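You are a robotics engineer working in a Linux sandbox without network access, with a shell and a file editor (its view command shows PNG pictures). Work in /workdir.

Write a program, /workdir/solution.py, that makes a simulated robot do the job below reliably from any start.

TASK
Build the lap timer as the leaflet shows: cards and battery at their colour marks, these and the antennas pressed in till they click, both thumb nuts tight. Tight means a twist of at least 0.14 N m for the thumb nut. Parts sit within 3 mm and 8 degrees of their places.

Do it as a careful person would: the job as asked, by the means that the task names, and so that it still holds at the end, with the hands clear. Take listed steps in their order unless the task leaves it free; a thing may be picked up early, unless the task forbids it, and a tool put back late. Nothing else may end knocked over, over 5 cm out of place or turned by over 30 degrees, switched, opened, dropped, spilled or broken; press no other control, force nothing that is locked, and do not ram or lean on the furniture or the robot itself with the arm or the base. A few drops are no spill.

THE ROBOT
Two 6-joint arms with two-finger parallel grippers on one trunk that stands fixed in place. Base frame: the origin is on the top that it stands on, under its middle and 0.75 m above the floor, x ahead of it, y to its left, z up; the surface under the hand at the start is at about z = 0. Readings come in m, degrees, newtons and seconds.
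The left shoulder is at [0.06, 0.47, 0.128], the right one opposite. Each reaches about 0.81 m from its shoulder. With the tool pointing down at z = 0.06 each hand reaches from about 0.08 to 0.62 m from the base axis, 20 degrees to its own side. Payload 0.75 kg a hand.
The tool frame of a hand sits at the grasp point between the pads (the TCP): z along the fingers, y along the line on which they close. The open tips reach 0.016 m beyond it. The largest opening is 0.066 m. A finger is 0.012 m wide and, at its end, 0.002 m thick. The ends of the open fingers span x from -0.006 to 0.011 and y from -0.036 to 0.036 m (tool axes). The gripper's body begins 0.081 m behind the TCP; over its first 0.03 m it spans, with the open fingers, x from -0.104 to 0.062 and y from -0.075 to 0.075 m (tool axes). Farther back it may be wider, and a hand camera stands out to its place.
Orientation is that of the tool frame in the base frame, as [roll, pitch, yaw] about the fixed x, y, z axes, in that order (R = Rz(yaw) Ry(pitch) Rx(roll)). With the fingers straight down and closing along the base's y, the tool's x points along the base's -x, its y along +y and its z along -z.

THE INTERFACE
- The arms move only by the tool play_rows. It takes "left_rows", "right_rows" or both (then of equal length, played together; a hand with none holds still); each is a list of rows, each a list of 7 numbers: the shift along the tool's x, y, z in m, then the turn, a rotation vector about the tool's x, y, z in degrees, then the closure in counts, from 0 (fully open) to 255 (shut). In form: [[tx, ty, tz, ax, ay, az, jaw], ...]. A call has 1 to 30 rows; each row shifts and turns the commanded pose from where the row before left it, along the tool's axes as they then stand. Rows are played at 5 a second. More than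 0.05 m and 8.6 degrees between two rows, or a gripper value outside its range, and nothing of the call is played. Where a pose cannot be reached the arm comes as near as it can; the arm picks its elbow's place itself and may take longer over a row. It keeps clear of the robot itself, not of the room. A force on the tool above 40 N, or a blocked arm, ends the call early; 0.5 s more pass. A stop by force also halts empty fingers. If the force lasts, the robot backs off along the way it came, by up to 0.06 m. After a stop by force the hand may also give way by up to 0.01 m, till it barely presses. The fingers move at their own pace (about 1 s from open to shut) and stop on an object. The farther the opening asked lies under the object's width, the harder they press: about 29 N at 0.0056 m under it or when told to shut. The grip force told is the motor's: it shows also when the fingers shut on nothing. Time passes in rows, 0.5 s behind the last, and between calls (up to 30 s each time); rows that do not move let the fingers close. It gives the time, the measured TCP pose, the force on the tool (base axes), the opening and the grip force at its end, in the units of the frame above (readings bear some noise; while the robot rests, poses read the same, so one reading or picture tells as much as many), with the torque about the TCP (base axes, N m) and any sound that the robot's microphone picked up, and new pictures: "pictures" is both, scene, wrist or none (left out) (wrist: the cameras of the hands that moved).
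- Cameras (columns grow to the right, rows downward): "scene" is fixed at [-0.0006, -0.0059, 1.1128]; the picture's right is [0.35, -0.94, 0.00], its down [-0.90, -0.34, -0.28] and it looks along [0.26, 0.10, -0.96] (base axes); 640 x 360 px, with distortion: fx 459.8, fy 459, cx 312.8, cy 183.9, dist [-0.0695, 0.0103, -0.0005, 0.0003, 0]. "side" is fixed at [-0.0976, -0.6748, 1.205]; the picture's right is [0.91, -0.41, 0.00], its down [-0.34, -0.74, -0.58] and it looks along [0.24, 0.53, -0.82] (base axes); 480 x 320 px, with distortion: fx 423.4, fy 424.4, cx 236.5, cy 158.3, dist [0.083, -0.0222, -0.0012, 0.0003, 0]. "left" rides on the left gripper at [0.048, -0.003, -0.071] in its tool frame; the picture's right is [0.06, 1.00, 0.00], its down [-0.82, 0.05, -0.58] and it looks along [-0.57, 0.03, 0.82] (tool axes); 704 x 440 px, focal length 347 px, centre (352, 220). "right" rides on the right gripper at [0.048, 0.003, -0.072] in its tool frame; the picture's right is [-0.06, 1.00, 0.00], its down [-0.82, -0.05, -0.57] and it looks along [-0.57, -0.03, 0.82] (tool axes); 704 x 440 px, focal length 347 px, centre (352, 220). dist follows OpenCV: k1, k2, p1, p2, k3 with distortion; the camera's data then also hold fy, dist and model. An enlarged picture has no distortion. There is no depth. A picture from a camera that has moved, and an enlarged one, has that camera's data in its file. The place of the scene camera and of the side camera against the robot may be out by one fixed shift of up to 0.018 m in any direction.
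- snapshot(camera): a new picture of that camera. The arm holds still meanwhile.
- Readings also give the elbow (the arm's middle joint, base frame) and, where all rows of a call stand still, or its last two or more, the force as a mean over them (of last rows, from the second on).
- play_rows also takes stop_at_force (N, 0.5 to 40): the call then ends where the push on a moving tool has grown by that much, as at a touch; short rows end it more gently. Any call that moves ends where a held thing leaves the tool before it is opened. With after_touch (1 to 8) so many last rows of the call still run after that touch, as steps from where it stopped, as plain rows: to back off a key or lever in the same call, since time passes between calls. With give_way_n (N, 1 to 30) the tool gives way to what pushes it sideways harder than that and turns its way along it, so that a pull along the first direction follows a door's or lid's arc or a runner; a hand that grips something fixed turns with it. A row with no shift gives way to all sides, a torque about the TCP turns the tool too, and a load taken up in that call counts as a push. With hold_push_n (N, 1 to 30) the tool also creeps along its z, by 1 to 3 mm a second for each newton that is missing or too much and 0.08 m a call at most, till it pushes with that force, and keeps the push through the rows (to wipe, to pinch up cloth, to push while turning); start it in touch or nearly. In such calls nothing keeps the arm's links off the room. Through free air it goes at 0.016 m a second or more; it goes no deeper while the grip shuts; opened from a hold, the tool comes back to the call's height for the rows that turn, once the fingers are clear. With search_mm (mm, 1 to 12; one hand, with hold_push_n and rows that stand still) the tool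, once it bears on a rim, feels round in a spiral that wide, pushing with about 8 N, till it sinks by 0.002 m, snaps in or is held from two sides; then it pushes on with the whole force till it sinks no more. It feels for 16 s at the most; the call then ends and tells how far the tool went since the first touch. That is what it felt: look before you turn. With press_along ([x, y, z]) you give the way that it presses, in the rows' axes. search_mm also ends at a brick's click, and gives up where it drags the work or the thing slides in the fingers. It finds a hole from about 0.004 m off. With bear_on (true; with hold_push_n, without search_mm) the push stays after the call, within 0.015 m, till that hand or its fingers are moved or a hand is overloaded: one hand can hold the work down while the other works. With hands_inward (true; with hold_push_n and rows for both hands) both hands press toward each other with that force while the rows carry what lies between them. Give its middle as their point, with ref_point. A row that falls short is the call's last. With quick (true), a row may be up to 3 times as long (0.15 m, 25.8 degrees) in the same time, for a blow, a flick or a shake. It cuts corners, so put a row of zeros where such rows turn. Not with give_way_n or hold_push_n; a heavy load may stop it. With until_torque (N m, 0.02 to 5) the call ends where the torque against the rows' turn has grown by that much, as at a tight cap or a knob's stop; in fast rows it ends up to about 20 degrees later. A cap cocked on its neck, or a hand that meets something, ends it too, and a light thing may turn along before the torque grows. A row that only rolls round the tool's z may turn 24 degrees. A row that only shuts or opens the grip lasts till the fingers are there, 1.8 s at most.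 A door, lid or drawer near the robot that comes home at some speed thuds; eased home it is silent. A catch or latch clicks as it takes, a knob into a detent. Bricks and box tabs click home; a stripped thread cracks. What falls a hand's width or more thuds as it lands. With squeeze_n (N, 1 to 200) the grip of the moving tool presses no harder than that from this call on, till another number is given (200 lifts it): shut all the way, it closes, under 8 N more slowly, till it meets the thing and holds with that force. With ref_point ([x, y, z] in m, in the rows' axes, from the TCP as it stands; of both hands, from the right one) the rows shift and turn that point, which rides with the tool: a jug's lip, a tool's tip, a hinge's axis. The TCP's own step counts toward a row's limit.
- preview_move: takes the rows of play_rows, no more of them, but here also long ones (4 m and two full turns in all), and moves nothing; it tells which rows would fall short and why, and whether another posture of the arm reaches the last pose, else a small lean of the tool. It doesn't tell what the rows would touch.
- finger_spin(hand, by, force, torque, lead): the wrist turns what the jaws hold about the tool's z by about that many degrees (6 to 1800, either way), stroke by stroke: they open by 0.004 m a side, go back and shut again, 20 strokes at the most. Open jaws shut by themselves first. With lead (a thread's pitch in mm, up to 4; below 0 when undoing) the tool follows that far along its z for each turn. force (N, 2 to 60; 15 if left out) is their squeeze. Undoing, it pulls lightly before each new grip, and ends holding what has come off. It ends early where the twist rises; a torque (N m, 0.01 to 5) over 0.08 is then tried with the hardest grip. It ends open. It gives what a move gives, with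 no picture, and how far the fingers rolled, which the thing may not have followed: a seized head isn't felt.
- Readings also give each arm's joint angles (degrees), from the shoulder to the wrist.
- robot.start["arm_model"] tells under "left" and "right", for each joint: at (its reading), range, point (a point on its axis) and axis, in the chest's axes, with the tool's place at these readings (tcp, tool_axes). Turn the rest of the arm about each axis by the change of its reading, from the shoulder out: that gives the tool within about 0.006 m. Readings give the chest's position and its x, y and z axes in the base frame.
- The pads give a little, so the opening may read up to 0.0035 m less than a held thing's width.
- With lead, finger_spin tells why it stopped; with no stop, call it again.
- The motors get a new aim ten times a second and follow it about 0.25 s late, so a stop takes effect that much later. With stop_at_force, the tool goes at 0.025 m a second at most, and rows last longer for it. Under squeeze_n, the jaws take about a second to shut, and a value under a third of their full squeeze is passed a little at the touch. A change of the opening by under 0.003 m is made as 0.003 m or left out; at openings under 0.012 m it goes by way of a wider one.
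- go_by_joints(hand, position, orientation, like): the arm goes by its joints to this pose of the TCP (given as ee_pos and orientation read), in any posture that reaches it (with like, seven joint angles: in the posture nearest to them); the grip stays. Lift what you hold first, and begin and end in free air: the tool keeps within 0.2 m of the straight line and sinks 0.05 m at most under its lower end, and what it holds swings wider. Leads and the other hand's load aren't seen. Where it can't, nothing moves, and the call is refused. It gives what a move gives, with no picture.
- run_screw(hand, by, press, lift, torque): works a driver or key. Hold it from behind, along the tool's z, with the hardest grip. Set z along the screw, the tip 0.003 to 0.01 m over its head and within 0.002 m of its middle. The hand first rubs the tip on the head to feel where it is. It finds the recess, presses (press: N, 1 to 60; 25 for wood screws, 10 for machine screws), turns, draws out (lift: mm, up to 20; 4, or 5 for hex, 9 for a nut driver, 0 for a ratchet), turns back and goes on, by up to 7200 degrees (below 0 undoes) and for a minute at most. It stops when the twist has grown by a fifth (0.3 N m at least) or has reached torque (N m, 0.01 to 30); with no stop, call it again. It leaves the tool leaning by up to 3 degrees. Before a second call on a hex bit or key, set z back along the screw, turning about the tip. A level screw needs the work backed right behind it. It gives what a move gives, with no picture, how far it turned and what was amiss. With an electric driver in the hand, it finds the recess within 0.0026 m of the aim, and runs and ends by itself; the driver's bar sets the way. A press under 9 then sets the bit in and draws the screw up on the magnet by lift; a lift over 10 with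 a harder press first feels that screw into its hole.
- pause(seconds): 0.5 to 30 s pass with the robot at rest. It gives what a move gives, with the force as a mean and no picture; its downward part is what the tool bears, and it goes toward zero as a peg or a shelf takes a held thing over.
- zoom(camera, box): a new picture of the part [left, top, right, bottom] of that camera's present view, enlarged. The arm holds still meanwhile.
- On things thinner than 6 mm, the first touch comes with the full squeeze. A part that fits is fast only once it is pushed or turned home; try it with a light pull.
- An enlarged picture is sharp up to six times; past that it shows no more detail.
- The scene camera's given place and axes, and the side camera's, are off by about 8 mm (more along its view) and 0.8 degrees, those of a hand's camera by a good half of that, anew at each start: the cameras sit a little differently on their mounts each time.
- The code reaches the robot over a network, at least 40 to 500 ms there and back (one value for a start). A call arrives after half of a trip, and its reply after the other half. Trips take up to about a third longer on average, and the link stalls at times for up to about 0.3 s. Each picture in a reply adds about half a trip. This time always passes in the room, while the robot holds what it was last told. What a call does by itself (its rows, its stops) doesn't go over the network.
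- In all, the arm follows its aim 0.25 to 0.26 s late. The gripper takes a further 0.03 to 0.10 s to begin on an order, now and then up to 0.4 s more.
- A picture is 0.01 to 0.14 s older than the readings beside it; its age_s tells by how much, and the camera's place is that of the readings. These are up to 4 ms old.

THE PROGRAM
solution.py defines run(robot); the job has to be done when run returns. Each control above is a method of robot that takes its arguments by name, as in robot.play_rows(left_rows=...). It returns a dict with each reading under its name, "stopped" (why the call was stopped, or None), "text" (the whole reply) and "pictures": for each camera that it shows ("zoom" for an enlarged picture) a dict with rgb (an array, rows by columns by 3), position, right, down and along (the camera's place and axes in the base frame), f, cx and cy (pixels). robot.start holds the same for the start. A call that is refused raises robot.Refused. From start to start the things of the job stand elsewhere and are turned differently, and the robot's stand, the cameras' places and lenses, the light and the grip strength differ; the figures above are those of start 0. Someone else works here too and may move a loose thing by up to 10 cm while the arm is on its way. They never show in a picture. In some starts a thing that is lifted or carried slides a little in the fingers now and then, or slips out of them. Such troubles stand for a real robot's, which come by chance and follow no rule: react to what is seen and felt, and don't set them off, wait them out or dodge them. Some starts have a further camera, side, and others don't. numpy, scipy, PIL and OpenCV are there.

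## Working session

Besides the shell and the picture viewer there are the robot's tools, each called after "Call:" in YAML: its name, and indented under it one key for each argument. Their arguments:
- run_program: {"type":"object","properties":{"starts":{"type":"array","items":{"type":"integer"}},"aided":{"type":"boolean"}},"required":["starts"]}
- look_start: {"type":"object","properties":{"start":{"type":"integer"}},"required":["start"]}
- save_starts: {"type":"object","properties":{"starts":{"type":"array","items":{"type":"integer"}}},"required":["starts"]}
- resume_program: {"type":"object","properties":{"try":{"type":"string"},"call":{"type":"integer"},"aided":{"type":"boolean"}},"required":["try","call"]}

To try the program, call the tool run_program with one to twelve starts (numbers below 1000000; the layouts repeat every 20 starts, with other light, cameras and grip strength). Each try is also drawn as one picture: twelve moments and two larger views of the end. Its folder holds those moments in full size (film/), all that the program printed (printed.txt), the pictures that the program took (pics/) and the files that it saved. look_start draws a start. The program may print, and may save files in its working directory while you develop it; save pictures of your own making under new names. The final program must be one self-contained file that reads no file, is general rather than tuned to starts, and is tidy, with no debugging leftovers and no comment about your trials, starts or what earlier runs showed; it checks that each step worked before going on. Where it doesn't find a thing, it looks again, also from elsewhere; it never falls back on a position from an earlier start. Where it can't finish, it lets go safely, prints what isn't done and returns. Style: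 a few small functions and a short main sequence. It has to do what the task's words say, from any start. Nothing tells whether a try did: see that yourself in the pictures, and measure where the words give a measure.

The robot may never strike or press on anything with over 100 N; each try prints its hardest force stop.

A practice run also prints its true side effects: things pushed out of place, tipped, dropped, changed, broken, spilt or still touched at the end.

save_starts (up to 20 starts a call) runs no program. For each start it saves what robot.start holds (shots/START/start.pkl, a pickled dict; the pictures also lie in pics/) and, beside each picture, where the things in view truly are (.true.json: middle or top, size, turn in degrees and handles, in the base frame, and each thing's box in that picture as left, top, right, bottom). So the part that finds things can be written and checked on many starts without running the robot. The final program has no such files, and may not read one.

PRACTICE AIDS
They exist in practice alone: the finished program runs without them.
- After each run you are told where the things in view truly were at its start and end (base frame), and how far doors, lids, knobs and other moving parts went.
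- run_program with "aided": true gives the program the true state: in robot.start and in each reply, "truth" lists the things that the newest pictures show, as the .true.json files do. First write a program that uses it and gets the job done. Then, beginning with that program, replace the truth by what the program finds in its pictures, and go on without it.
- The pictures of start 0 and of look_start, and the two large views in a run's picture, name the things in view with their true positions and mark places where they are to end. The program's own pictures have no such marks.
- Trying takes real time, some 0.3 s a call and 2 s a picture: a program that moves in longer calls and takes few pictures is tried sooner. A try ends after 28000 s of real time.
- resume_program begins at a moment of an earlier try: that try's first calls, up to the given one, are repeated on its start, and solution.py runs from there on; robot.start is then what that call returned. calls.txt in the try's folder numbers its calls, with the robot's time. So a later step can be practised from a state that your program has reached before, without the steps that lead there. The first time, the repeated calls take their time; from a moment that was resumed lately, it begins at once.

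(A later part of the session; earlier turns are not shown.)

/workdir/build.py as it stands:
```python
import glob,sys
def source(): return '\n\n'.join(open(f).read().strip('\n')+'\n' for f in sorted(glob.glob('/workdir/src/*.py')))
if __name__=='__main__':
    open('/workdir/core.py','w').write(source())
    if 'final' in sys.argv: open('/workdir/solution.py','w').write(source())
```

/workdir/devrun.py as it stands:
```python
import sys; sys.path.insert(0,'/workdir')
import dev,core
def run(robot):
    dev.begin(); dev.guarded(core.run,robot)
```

```bash
cd /workdir && python3 build.py && cp devrun.py solution.py && cat src/5_robot.py src/7_cell.py
```

```text
# ---------------------------------------------------------------- what is known of the robot and the work

class Belief:
    """Kalman filter for the errors of arms and cameras, the base's place and the place of the part in work."""

    ARM = np.r_[[2 * DEG] * 6, [2 * MM] * 3, [0.25 * DEG] * 3, [0.5 * MM] * 3, [8 * MM] * 3, [DEG] * 3]
    SLICES = {"left": slice(0, 21), "right": slice(21, 42), "scene": slice(42, 48), "base": slice(48, 51),
              "part": slice(51, 57)}
    PAD_PLAY = np.array([1, 0, 1, 0, 1, 0])

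    def __init__(self):
        self.state = np.zeros(57)
        self.doubt = np.diag(np.r_[self.ARM, self.ARM, [12 * MM] * 3, [0.7 * DEG] * 3, np.zeros(9)] ** 2)
        self.follow(np.eye(4), spread(1, 1))

    def of(self, name):
        return self.state[self.SLICES[name]]

    def base(self):
        return shift(*self.of("base")[:2]) @ turn("z", self.of("base")[2])

    def held(self):
        """The part's pose in the axes of the hand that carries it, or else in the room."""
        return self.before @ from_vec(self.of("part")) @ self.after

    def part(self):
        return self.carrier.pose() @ self.held() if self.carrier else self.held()

    def loosen(self, name, doubt):
        self.doubt[self.SLICES[name], self.SLICES[name]] += doubt

    def restart(self, name, state, doubt):
        where = self.SLICES[name]
        self.state[where], self.doubt[where], self.doubt[:, where] = state, 0, 0
        self.loosen(name, doubt)

    def follow(self, T, doubt):
        """Takes up a loose part; its errors are reckoned along the room's axes."""
        self.carrier, self.before, self.after = None, shift(*T[:3, 3]), frame(T[:3, :3])
        self.restart("part", 0, doubt)

    def drop(self):
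        """The part is no longer carried."""
        self.follow(self.part(), spread([1.5, 1.5, 3], 2))

    def hand_to(self, arm, grip):
        """The pads have shut on the part: they centre it and leave it free only in their own plane."""
        before, after = shift(*PAD), inv(grip.tool @ shift(*PAD))
        pose, J, _ = self.predict(lambda: inv(arm.pose() @ before) @ self.part() @ inv(after))
        change = np.eye(len(self.state))
        change[self.SLICES["part"]] = J * self.PAD_PLAY[:, None]
        self.state[self.SLICES["part"]], self.doubt = to_vec(pose) * self.PAD_PLAY, change @ self.doubt @ change.T
        self.carrier, self.before, self.after = arm, before, after
        self.loosen("part", spread([0.4, 0.15, 0.4], [0.3, 0.6, 0.3]))

    def sliding(self):
        """Covariance of a held part's slide between the pads, which is mostly downward."""
        down = np.r_[self.carrier.pose()[2, :3], 0, 0, 0] * self.PAD_PLAY * MM
        return spread([0.35, 0.05, 0.35], [0.1, 1, 0.1]) + np.outer(down, down)

    def predict(self, function):
        """A pose that depends on the state, its Jacobian and its covariance."""
        kept = self.state

        def at(state):
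            self.state = state
            return function()

        J = jacobian(at, kept)
        return at(kept), J, J @ self.doubt @ J.T

    def learn(self, view, shape, function, name=None, jump=None, play=0):
        """Fits a shape whose pose before the camera the function predicts, and tells whether it was seen.

        Where the picture speaks for it, the named part of the state may have jumped, with that covariance."""
        guess, J, doubt = self.predict(function)
        doubt = 1.001 * doubt + view.noise(shape, guess) + play
        fit = view.best_fit(shape, guess, doubt)
        step = to_vec(inv(guess) @ fit.pose)
        surprised = step @ np.linalg.solve(doubt, step) > 20
        if name and (surprised or fit.share < 0.75):
            wider = doubt + J[:, self.SLICES[name]] @ jump @ J[:, self.SLICES[name]].T
            other = view.best_fit(shape, guess, wider)
            if other.good and other.hits > (0.95 if surprised else 1.25) * fit.hits:
                self.loosen(name, jump)
                fit, doubt = other, wider
        if fit.good:
            gain = self.doubt @ J.T @ inv(doubt)
            self.state = self.state + gain @ to_vec(inv(guess) @ fit.pose)
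            self.doubt = self.doubt - gain @ (doubt - fit.doubt) @ gain.T
        return fit.good

    def touch(self, height):
        """The part has been felt to bear at this height; what the cameras got wrong in depth is put right."""
        pose, J, _ = self.predict(self.part)
        row = pose[2, :3] @ J[:3]
        self.state = self.state + self.doubt @ row / (row @ self.doubt @ row + (0.5 * MM) ** 2) * (height - pose[2, 3])


# ---------------------------------------------------------------- arms

FRICTION = np.array([0.3, 0.57, 0.53, 0.17, 0.2, 0.35]) * DEG
SAG = np.array([0, 2.1, 2.0, 3.0, 2.4, 0]) * DEG
STIFFNESS = np.array([80, 250, 235, 43, 68, 10.0])
PARKED = np.array([0, -42, 113, 0, 109, 0]) * DEG


class Arm:
    """One arm. Poses are true ones; q holds the joints as read, aim the joints as commanded."""

    def __init__(self, cell, name):
        self.cell, self.name, self.mirror = cell, name, -1 if name == "left" else 1
        self.shoulder = shift(0.06, -self.mirror * 0.47, 0.128)
        self.read(cell.robot.start)
        self.lens = View(cell.robot.start["pictures"][name])
        self.mount = inv(self.told_pose(self.q)) @ self.lens.told_pose
        self.aim, self.jaw = self.q, 0

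    def read(self, reply):
        axes = Rotation.from_euler("xyz", reply[self.name + "_orientation"], degrees=True).as_matrix()
        q = joints_for(self.mirror, inv(self.shoulder) @ frame(axes, reply[self.name + "_ee_pos"]))
        rounded = np.delete(reply[self.name + "_joint angles"], 2) * DEG
        self.q = q if abs(q - rounded).max() < DEG else rounded
        self.opening = reply[self.name + "_gripper_width"]

    def told_pose(self, q):
        return self.shoulder @ links(self.mirror, q)[2]

    def pose(self, q=None):
        error = self.cell.belief.of(self.name)
        tool = links(self.mirror, (self.q if q is None else q) + error[:6])[2]
        return self.shoulder @ from_vec(error[6:12]) @ tool @ shift(*error[12:15])

    def solve(self, T):
        error = self.cell.belief.of(self.name)
        return joints_for(self.mirror, inv(self.shoulder @ from_vec(error[6:12])) @ T @ shift(*-error[12:15])) - error[:6]

    def eye(self):
        """The camera's pose in the tool's axes."""
        return self.mount @ from_vec(self.cell.belief.of(self.name)[15:])

    def camera(self):
        return self.pose() @ self.eye()

    def balls(self, q, opening):
        wrist = links(self.mirror, q)[1]
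        forearm = np.array([(-x, 0, 0, 40 * MM) for x in np.linspace(0.06, FOREARM, 5)])
        forearm = carry(self.shoulder @ wrist, forearm)
        return np.concatenate([carry(self.pose(q), hand_balls(opening)), forearm], -2)

    def backed(self, q, distance, way=UP):
        """The joints with the tool moved that way, or else with the arm leant back."""
        T = self.pose(q)
        straight = self.solve(shift(*way * distance) @ T)
        if in_range(straight) and abs(straight - q).max() < 1:
            return straight
        return q - np.eye(6)[1] * distance / max(norm((T - self.shoulder)[:2, 3]), 0.3)

    def levers(self, q, point=(0, 0, 0)):
        """How fast a point of the tool rises with each joint."""
        heights = (self.pose(q + 1e-5 * np.eye(7, 6)) @ np.r_[point, 1])[:, 2]
        return (heights[:6] - heights[6]) / 1e-5

    def aim_for(self, goal, way):
        """The aim at which joints that come this way, dragged by friction and weight, rest at the goal."""
        return goal + FRICTION * np.clip(way / (0.3 * DEG), -1, 1) + SAG * self.levers(goal)

    def check(self, reply):
        if reply["stopped"]:
            self.aim = self.q
            raise Failed(reply["stopped"])

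    def go(self, aim):
        """Goes by the joints, or in rows where that is refused, as close to the other hand."""
        if not np.isfinite(aim).all():
            raise Failed("a pose is out of reach")
        T = self.told_pose(aim)
        try:
            reply = self.cell.call("go_by_joints", hand=self.name, position=T[:3, 3].tolist(),
                                   orientation=Rotation.from_matrix(T[:3, :3]).as_euler("xyz", degrees=True).tolist(),
                                   like=np.insert(aim / DEG, 2, 0).tolist())
        except Failed:
            return self.ease_to(aim)
        self.aim = aim
        self.check(reply)

    def move(self, goal):
        self.go(self.aim_for(goal, goal - self.q))

    def relax(self):
        self.move(self.q)

    def play(self, rows, **options):
        return self.cell.call("play_rows", **{self.name + "_rows": [[*row, self.jaw] for row in rows]}, **options)

    def ease_to(self, aim):
        """Shifts the aim evenly and waits a moment."""
        if not np.isfinite(aim).all():
            raise Failed("a pose is out of reach")
        poses = self.told_pose(np.linspace(self.aim, aim, int(np.clip(abs(aim - self.aim).max() / DEG, 6, 29))))
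        rows = [(to_vec(inv(a) @ b) / [1, 1, 1, DEG, DEG, DEG]).tolist() for a, b in zip(poses, poses[1:])]
        reply = self.play(rows + [[0] * 6] * 2)
        self.aim = aim
        self.check(reply)

    def drag(self, T):
        """Pulls harder and harder till a load that holds back has followed to a pose."""
        self.relax()
        for _ in range(7):
            self.ease_to(self.aim + 0.6 * (self.solve(T) - self.q))
            if norm((self.pose() - T)[:3, 3]) < 3 * MM:
                break

    def grip(self, opening, squeeze=200):
        self.jaw = int(np.clip(255 * (1 - opening / OPEN), 0, 255))
        self.play([[0] * 6], squeeze_n=squeeze)


class Approach:
    """Brings the tool to one spot time after time with each joint from the same side, and learns what is amiss."""

    def __init__(self, arm, away):
        self.arm, self.trim, self.landings = arm, np.zeros(6), 0
        self.idle = abs(away) < 0.35 * DEG
        self.side = np.where(self.idle | (away < 0), -1, 1)
        self.away = np.where(self.idle, 0, self.side * np.maximum(abs(away), 0.8 * DEG))

    def aim(self, T):
        return self.arm.aim_for(self.arm.solve(T), -self.side) + self.trim

    def land(self, T):
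        arm, start = self.arm, self.arm.solve(T) + self.away
        if norm((arm.pose() - arm.pose(start))[:3, 3]) > 6 * MM:
            arm.move(start)
        arm.move(start + self.idle * self.side * 0.7 * DEG)
        arm.go(self.aim(T) + self.away)
        arm.go(self.aim(T))

    def settle(self, T, tolerance, tries=4):
        """Lands till the tool is blocked or within the tolerance, which is looser in height; returns the miss."""
        for _ in range(tries):
            self.land(T)
            self.landings += 1
            self.trim += (self.arm.solve(T) - self.arm.q).clip(-DEG / 2, DEG / 2) / min(self.landings + 0.2, 2)
            miss = norm((self.arm.pose() - T)[:3, 3] * [1, 1, 0.6])
            if miss < tolerance or miss > 10 * MM:
                break
        return miss

    def press(self, T, point, force):
        """Loads the soft joints so that a point of the tool pushes straight down and nothing pushes sideways."""
        self.arm.ease_to(self.aim(T) - force * self.arm.levers(self.arm.q, point) / STIFFNESS)
# ---------------------------------------------------------------- the workplace

BASE_CREEP = np.diag([MM, MM, 0.5 * DEG]) ** 2
NEARER = np.diag([0.2, 0.2, 0.2, 1])


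class Cell:
    """The robot, the parts and all that is known of them."""

    def __init__(self, robot):
        self.robot, self.belief, self.heard = robot, Belief(), ""
        self.scene_size = robot.start["pictures"]["scene"]["rgb"].shape[:2]
        self.arms = [Arm(self, "left"), Arm(self, "right")]
        self.leaflet = Thing("leaflet", LEAFLET, [resting(0, "x", 61)], 1, ("tan", 20, -114, 129, 0))
        self.cover = cover()
        self.parts = [*map(card, CARD_SLOTS), battery(), self.cover, *map(nut, range(2)), *map(antenna, range(4))]
        self.base_found, self.base_home, self.holders, self.work, self.grip = False, None, {}, None, None

    def call(self, control, **arguments):
        try:
            reply = getattr(self.robot, control)(**arguments)
        except self.robot.Refused as refusal:
            raise Failed(str(refusal))
        if "left_ee_pos" in reply:
            for arm in self.arms:
                arm.read(reply)
        self.heard += reply.get("heard", "")
        return reply

    def other(self, arm):
        return self.arms[arm is self.arms[0]]

    def place_of(self, part):
        if part is self.work and self.belief.carrier:
            return self.belief.part()
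        return self.belief.base() @ part.seat if part.placed and self.base_found else part.pose

    def present_grip(self):
        """The grip as it is now, after any sliding in the fingers."""
        return Grip(inv(self.belief.held()), self.grip.width, self.grip.cost)

    def missing(self):
        return [part for part in self.parts if not part.placed and self.place_of(part) is None]

    def note_holders(self):
        """Boxes that take in the holders, from the parts that stand in them."""
        for part in self.parts:
            if part.pose is not None and np.allclose(part.pose[2, 2:], [1, HOLDER_TOP * MM]):
                x, y = part.holder
                self.holders[part] = part.pose, (-x, -y, -HOLDER_TOP), (x, y, 0)

    def known(self, without):
        places = ((part, self.place_of(part)) for part in (self.leaflet, *self.parts) if part is not without)
        return [(part, pose) for part, pose in places if pose is not None]

    def floor_at(self, x, y):
        along, across, _ = apply(inv(self.belief.base()), [x, y, 0]) / MM
        if not self.base_found or abs(along) > 128 or abs(across) > 56:
            return 0
        return (PLATE_TOP + COVER_HEIGHT * (self.cover.placed and abs(across + 18) < 29)) * MM

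    def travel(self, arm, goal):
        if not np.isfinite(goal).all():
            raise Failed("a pose is out of reach")
        for stop in route(self, arm, goal):
            for q in np.linspace(arm.q, stop, 2 + int(abs((stop - arm.q) * [1, 1, 1, 1, 1, 0.4]).max()))[1:]:
                arm.move(q)

    def park(self, arm):
        if abs(arm.q - PARKED)[:5].max() > 5 * DEG:
            self.travel(arm, PARKED)

    def look(self, arm):
        return View(arm.play([[0] * 6], pictures="wrist")["pictures"][arm.name])

    def screen(self, view, camera, without, marks=()):
        """Tells a view what may hide things from it, and before which marks of the base no border can be told."""
        things = [(arm.pose() @ shift(y=side * arm.opening / 2), FINGERS[side]) for arm in self.arms for side in (1, -1)]
        things += [(pose, part.shape) for part, pose in self.known(without)]
        masks = [block(*(np.transpose(extent([mark])) / MM + [-1, 1])) for mark in marks]
        view.screen([(inv(camera) @ pose, shape) for pose, shape in things]
                    + [(NEARER @ inv(camera) @ self.belief.base(), masks)])

    def showing(self, arm, q):
        """How many border points of the base the hand's camera would have in view in a posture."""
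        present, arm.q = arm.q, q
        self.screen(arm.lens, arm.camera(), None)
        points, _, _ = arm.lens.samples(BASE, inv(arm.camera()) @ self.belief.base())
        arm.q = present
        return len(points)

    def see_base(self, arm, view):
        """Updates the base's place, by its own marks and by the cover once that is on."""
        def before_camera(seat=np.eye(4)):
            return lambda: inv(arm.camera()) @ self.belief.base() @ seat

        self.belief.loosen("base", BASE_CREEP)
        seen = False
        if self.cover.placed:
            self.screen(view, arm.camera(), self.cover)
            seen = self.belief.learn(view, COVER, before_camera(self.cover.seat), "base", 36 * BASE_CREEP,
                                     spread(0.7, 0.3))
        self.screen(view, arm.camera(), None)
        if not self.belief.learn(view, BASE, before_camera(), "base", (9 if seen else 36) * BASE_CREEP) and not seen:
            raise Failed("the base is not where it was")

    def see_work(self, arm, view):
        """Updates the place of the part in work, be it in a hand or lying about."""
        belief, part, jump = self.belief, self.work, spread([8, 8, 3], [4, 4, 10])
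        if belief.carrier:
            belief.loosen("part", belief.sliding())
            jump = 25 * belief.sliding() + spread(0, [0, 9, 0])
        self.screen(view, arm.camera(), part, [mark for mark in MARKS if mark.colour == part.colour])
        play = spread(0, 1.7 * MM / norm(part.high - part.low) / DEG)
        if not belief.learn(view, part.shape, lambda: inv(arm.camera()) @ belief.part(), "part", jump, play):
            raise Failed(f"the {part.name} is not where it was")
```

```bash
cd /workdir && cat src/9_actions.py src/A_main.py
```

```text
# ---------------------------------------------------------------- actions

SEARCH = np.array([(0, 0), (0, 0), (0, 1), (0, -1), (1, 0), (-1, 0), (1, 1), (-1, -1), (1, -1), (-1, 1)]) * 1.8 * MM
SIDESTEPS = np.array([shift(r * np.cos(a), r * np.sin(a), z) for r in (0.035, 0.06, 0.09) for z in (0, 0.04)
                      for a in np.arange(12) * np.pi / 6])
NUT_OPENING, NUT_GRIP_HEIGHT = 30 * MM, 18.5 * MM
SNUG, TIGHT, HARDEST_TWIST = 0.08, 0.145, 0.25


def way_out(T):
    """Up and back from a tool pose, in the plane of the pads."""
    way = UP - T[:3, 2]
    return unit(way - T[:3, 1] * (way @ T[:3, 1]))


def holds(arm, grip):
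    return -4 * MM < arm.opening - grip.width < 1.5 * MM


def close_in(cell, arm, grip, way):
    """Brings the open hand round the part in work, looking as it goes, and shuts it."""
    def backed(distance):
        return arm.backed(arm.solve(cell.belief.part() @ grip.tool), distance, way)

    arm.grip(grip.opening)
    cell.travel(arm, backed(55 * MM))
    planned = cell.belief.part()
    cell.see_work(arm, cell.look(arm))
    if norm((cell.belief.part() - planned)[:3, 3]) > 25 * MM:
        raise Failed(f"the {cell.work.name} has moved")
    approach = Approach(arm, backed(26 * MM) - backed(0))
    approach.settle(arm.pose(backed(26 * MM)), 2 * MM, 2)
    cell.see_work(arm, cell.look(arm))
    if approach.settle(cell.belief.part() @ grip.tool, 1.2 * MM, 3) > 3.5 * MM:
        raise Failed(f"the hand did not get round the {cell.work.name}")
    arm.grip(0)
    if not holds(arm, grip):
        arm.grip(grip.opening)
        arm.move(backed(30 * MM))
        raise Failed(f"the fingers missed the {cell.work.name}")
    cell.belief.hand_to(arm, grip)
    cell.grip = grip


def let_go(cell, arm, way):
    arm.relax()
    arm.grip(cell.grip.opening)
    arm.move(arm.backed(arm.q, 35 * MM, way))


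def grasp(cell, arm, grip, pose):
    cell.grip = grip
    cell.park(cell.other(arm))
    cell.belief.follow(pose, spread([5, 5, 0.5], [0.7, 0.7, 5]))
    close_in(cell, arm, grip, way_out(pose @ grip.tool))
    cell.work.pose = None


def take(cell, arm, grip, pose):
    grasp(cell, arm, grip, pose)
    arm.move(arm.backed(arm.q, 20 * MM))
    arm.move(arm.backed(arm.q, 35 * MM))


def hand_over(cell, giver, grip, spin):
    belief, taker, old = cell.belief, cell.other(giver), cell.grip
    cell.travel(giver, Planner(cell, cell.work).meeting(giver, belief.held(), spin @ grip.tool))
    giver.relax()
    cell.see_work(giver, cell.look(giver))
    belief.after = belief.after @ spin
    close_in(cell, taker, grip, -(belief.part() @ grip.tool)[:3, 2])
    taker.relax()
    giver.grip(old.opening)
    giver.move(giver.backed(giver.q, 60 * MM, -giver.pose()[:3, 2]))
    belief.loosen("part", spread([1.2, 0.1, 1.2], [0.2, 3, 0.2]))
    cell.park(giver)


def release(cell, arm):
    """Lets go of the part where it stands, draws back, and returns the pose in which it is then seen."""
    cell.belief.drop()
    let_go(cell, arm, way_out(arm.pose()))
    cell.see_work(arm, cell.look(arm))
    return cell.belief.part()


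def set_down(cell, arm, spot):
    cell.travel(arm, arm.backed(arm.solve(spot @ inv(cell.belief.held())), 25 * MM))
    cell.see_work(arm, cell.look(arm))
    arm.move(arm.solve(shift(z=-2 * MM) @ spot @ inv(cell.belief.held())))
    release(cell, arm)
    cell.work.pose = spot


def size_up(cell, arm, lookout):
    """Looks at the held part and the base from a posture; if little of the base shows there, first from close by."""
    base_shows = cell.showing(arm, lookout) > 40
    if not base_shows:
        q = arm.solve(SIDESTEPS @ arm.pose(lookout))
        q = q[in_range(q)]
        q = q[Room(cell, cell.work).gaps(load_balls(cell, arm, q)).min(0) > 12 * MM]
        if not len(q):
            raise Failed("there is no view of the base")
        steps = norm((arm.pose(q) - arm.pose(lookout))[:, :3, 3], axis=1)
        cell.travel(arm, q[np.argmax([min(cell.showing(arm, p), 150) for p in q] / (0.1 + steps))])
        cell.see_base(arm, cell.look(arm))
    cell.travel(arm, lookout)
    view = cell.look(arm)
    cell.see_work(arm, view)
    if base_shows:
        cell.see_base(arm, view)


def pressed_home(cell, approach, goal):
    """Presses ever harder till the part clicks; if it stays on the rim under a firm push, the press ends there."""
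    part, foot, heights = cell.work, cell.belief.held()[:3, 3], []
    for force in range(8, 37, 4):
        approach.press(goal, foot, force)
        heights.append(cell.belief.part()[2, 3] - part.seat[2, 3])
        if "snap" in cell.heard:
            return True
        if heights[-1] < -6 * MM:
            raise Failed(f"the {part.name} sinks beside its place")
        if force >= 20 and heights[-1] > max(part.rim - 2.5 * MM, heights[0] - 1.5 * MM):
            cell.belief.touch(part.seat[2, 3] + part.rim)
            break
    return False


def lowered_on(cell, approach, goal):
    """Bears down lightly; if the part sinks past the tips of the studs, it is lowered all the way."""
    arm, part = approach.arm, cell.work
    approach.press(goal, cell.belief.held()[:3, 3], 4)
    if cell.belief.part()[2, 3] > part.seat[2, 3] + part.rim - 1.8 * MM:
        cell.belief.touch(part.seat[2, 3] + part.rim)
        return False
    arm.move(arm.solve(shift(z=-part.rim) @ arm.pose()))
    return True


def insert(cell, arm, spin):
    """Lowers the held part on its place, feels for the way in, and presses it home."""
    belief, part = cell.belief, cell.work

    def tool(height, x=0, y=0):
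        return belief.base() @ shift(x, y, height) @ part.seat @ spin @ inv(belief.held())

    cell.park(cell.other(arm))
    cell.heard = ""
    approach = Approach(arm, arm.backed(arm.solve(tool(part.rim)), part.hover + 2 * MM) - arm.solve(tool(part.rim)))
    for x, y in SEARCH:
        size_up(cell, arm, arm.backed(arm.solve(tool(part.rim + part.hover)), 15 * MM))
        approach.settle(tool(part.rim + 5 * MM, x, y), 0.7 * MM, 3)
        approach.land(tool(part.rim - 2 * MM, x, y))
        if (pressed_home if part.clicks else lowered_on)(cell, approach, tool(part.rim - 2 * MM, x, y)):
            break
        arm.relax()
        arm.move(arm.backed(arm.q, part.hover))
    else:
        raise Failed(f"the {part.name} does not go in")
    if part.clicks:
        belief.drop()
        let_go(cell, arm, way_out(arm.pose()))
    else:
        miss = to_vec(inv(belief.base() @ part.seat @ spin) @ release(cell, arm))
        if norm(miss[:2]) > 4 * MM or miss[2] > 8 * MM:
            raise Failed(f"the {part.name} is not in its place")
    part.placed = True


def turning_post(cell, seat):
    """The cost, the arm and its rolls at the start and end of a stroke, for the arm with most room to turn a nut."""
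    options, room, rolls = [(np.inf, None, 0, 0)], Room(cell, cell.work), np.arange(-160, 161, 5) * DEG
    for arm in cell.arms:
        q = np.tile(arm.solve(seat @ shift(z=30 * MM) @ DOWN), (len(rolls), 1))
        q[:, 5] = rolls * arm.mirror
        clear = np.isfinite(strain(q)) & (room.gaps(arm.balls(q, NUT_OPENING)).min(0) > 12 * MM)
        for run in np.split(np.arange(len(rolls)), np.flatnonzero(np.diff(clear)) + 1):
            if clear[run[0]] and len(run) > 20:
                options.append((np.median(strain(q[run])) + 60 / len(run) + norm(q[0, 1]), arm, *q[run[[0, -1]], 5]))
    return min(options, key=lambda option: option[0])


def make_room(cell):
    """Slides the base by its cover to a little way from its first place, so that a hand gets room to turn the nut."""
    nut, cover, base = cell.work, cell.cover, cell.belief.base()
    others, plate = Room(cell, None, with_base=False), box_balls(*extent(BASE[:1]))
    steps = SIDESTEPS[:12] @ shift(*(cell.base_home - base)[:3, 3])
    steps = [step for step in steps if others.gaps(carry(step @ base, plate))[1:].min() > 5 * MM]
    costs = [turning_post(cell, step @ base @ nut.seat)[0] for step in steps]
    if np.isfinite(min(costs, default=np.inf)):
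        cell.work, cover.pose = cover, base @ cover.seat
        arm, grip, pose = Planner(cell, cover).first_hold()
        grasp(cell, arm, grip, pose)
        cell.belief.drop()
        cell.work = nut
        arm.drag(steps[np.argmin(costs)] @ arm.pose())
        let_go(cell, arm, way_out(arm.pose()))
        survey(cell)
    if not turning_post(cell, cell.place_of(nut))[1]:
        raise Failed(f"no hand has room to turn the {nut.name}")


def stand_over(cell, arm, roll):
    """The posture with the wrist's axis on that of the nut in work and the finger tips just above the cover."""
    x, y, _ = cell.belief.part()[:3, 3]
    return np.r_[arm.solve(shift(x, y, cell.work.seat[2, 3] + NUT_GRIP_HEIGHT) @ DOWN)[:5], roll]


def stroke(cell, arm, roll, rows, limit, off_axis=0):
    """Comes down on the nut, grips and rolls the wrist, and rises again; tells whether the twist grew to the limit."""
    arm.move(arm.backed(stand_over(cell, arm, roll), 22 * MM))
    cell.belief.loosen("part", spread([1.5, 1.5, 0.7], 0.1))
    cell.see_work(arm, cell.look(arm))
    q = stand_over(cell, arm, roll)
    Approach(arm, arm.backed(q, 18 * MM) - q).settle(arm.pose(q) @ shift(-off_axis), 1.1 * MM, 3)
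    arm.relax()
    arm.grip(0)
    if not holds(arm, cell.work.grips[0]):
        raise Failed(f"the fingers missed the {cell.work.name}")
    stop = arm.play([[0, 0, 0, 0, 0, angle] for angle in rows], until_torque=limit)["stopped"]
    arm.relax()
    arm.grip(NUT_OPENING)
    arm.move(arm.backed(arm.q, 22 * MM))
    return "torque" in (stop or "")


def tighten(cell):
    """Runs the nut down till it is snug, twists it with the middle of the pads till it is tight, and adds a margin."""
    _, arm, first, last = turning_post(cell, cell.place_of(cell.work))
    if not arm:
        return make_room(cell)
    cell.belief.follow(cell.place_of(cell.work) @ shift(z=3 * MM), spread([3, 3, 2], 0.5))
    cell.park(cell.other(arm))
    arm.grip(NUT_OPENING)
    cell.travel(arm, arm.backed(stand_over(cell, arm, first), 22 * MM))
    long, short = [20] * round(abs(last - first) / DEG / 20 - 0.4), [4] * 10
    for _ in range(11 * 18 // len(long)):
        if stroke(cell, arm, first, long, SNUG) and stroke(cell, arm, first, short, TIGHT, PAD[0]):
            for _ in range(3):
                stroke(cell, arm, first, short, HARDEST_TWIST, PAD[0])
            cell.work.slack = False
            return
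    raise Failed(f"the {cell.work.name} does not get tight")
# ---------------------------------------------------------------- the job

def advance(cell, part):
    """Takes the next step that brings a part nearer to its place."""
    carrier = cell.belief.carrier
    if part.placed:
        return tighten(cell)
    if not carrier:
        if part.pose is None:
            raise Failed(f"the {part.name} is not to be seen")
        return take(cell, *Planner(cell, part).first_hold())
    cost, action, arguments = Planner(cell, part).onward(carrier, cell.present_grip())
    if np.isinf(cost):
        raise Failed(f"the {part.name} cannot be brought to its place")
    action(cell, *arguments)


def stand_back(cell):
    """Takes the strain off both arms, opens hands that carry nothing and draws them back."""
    belief = cell.belief
    if belief.carrier and not holds(belief.carrier, cell.grip):
        belief.drop()
    for arm in sorted(cell.arms, key=lambda arm: arm is belief.carrier):
        if abs(arm.q - PARKED)[:5].max() > 5 * DEG:
            arm.relax()
            if arm is not belief.carrier:
                arm.grip(arm.opening + 10 * MM)
            arm.move(arm.backed(arm.q, 40 * MM, UP if arm is belief.carrier else -arm.pose()[:3, 2]))


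def fit(cell, part):
    """Brings one part to its place; after a mishap it looks at everything anew and goes on from there."""
    mishaps = 0
    while not part.done():
        cell.work = part
        try:
            if mishaps:
                stand_back(cell)
                survey(cell)
            while not part.done():
                advance(cell, part)
        except Failed as trouble:
            print(f"{part.name}: {trouble}")
            if cell.grip:
                cell.grip.cost += mishaps
            mishaps += 1
            if mishaps > 7:
                raise


def give_up(cell):
    """Lays what is still held on a free place of the table."""
    stand_back(cell)
    arm = cell.belief.carrier
    if arm:
        planner = Planner(cell, cell.work)
        spots = planner.free_spots(cell.belief.part()[:3, :3])
        set_down(cell, arm, spots[planner.effort(arm, cell.present_grip(), spots).argmin()])


def attempt(step, *arguments):
    try:
        step(*arguments)
    except Failed as trouble:
        print(trouble)
        return False
    return True


def build(cell):
    for arm in cell.arms:
        arm.move(tucked(arm.q))
        arm.move(PARKED)
    if not any(attempt(calibrate, cell) for _ in range(3)):
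        raise Failed("the arms could not take their bearings")
    survey(cell)
    for part in cell.parts:
        fit(cell, part)


def run(robot):
    cell = Cell(robot)
    if not attempt(build, cell):
        attempt(give_up, cell)
        print("Not done:", ", ".join(part.name for part in cell.parts if not part.done()))
    for arm in cell.arms:
        attempt(cell.park, arm)
```

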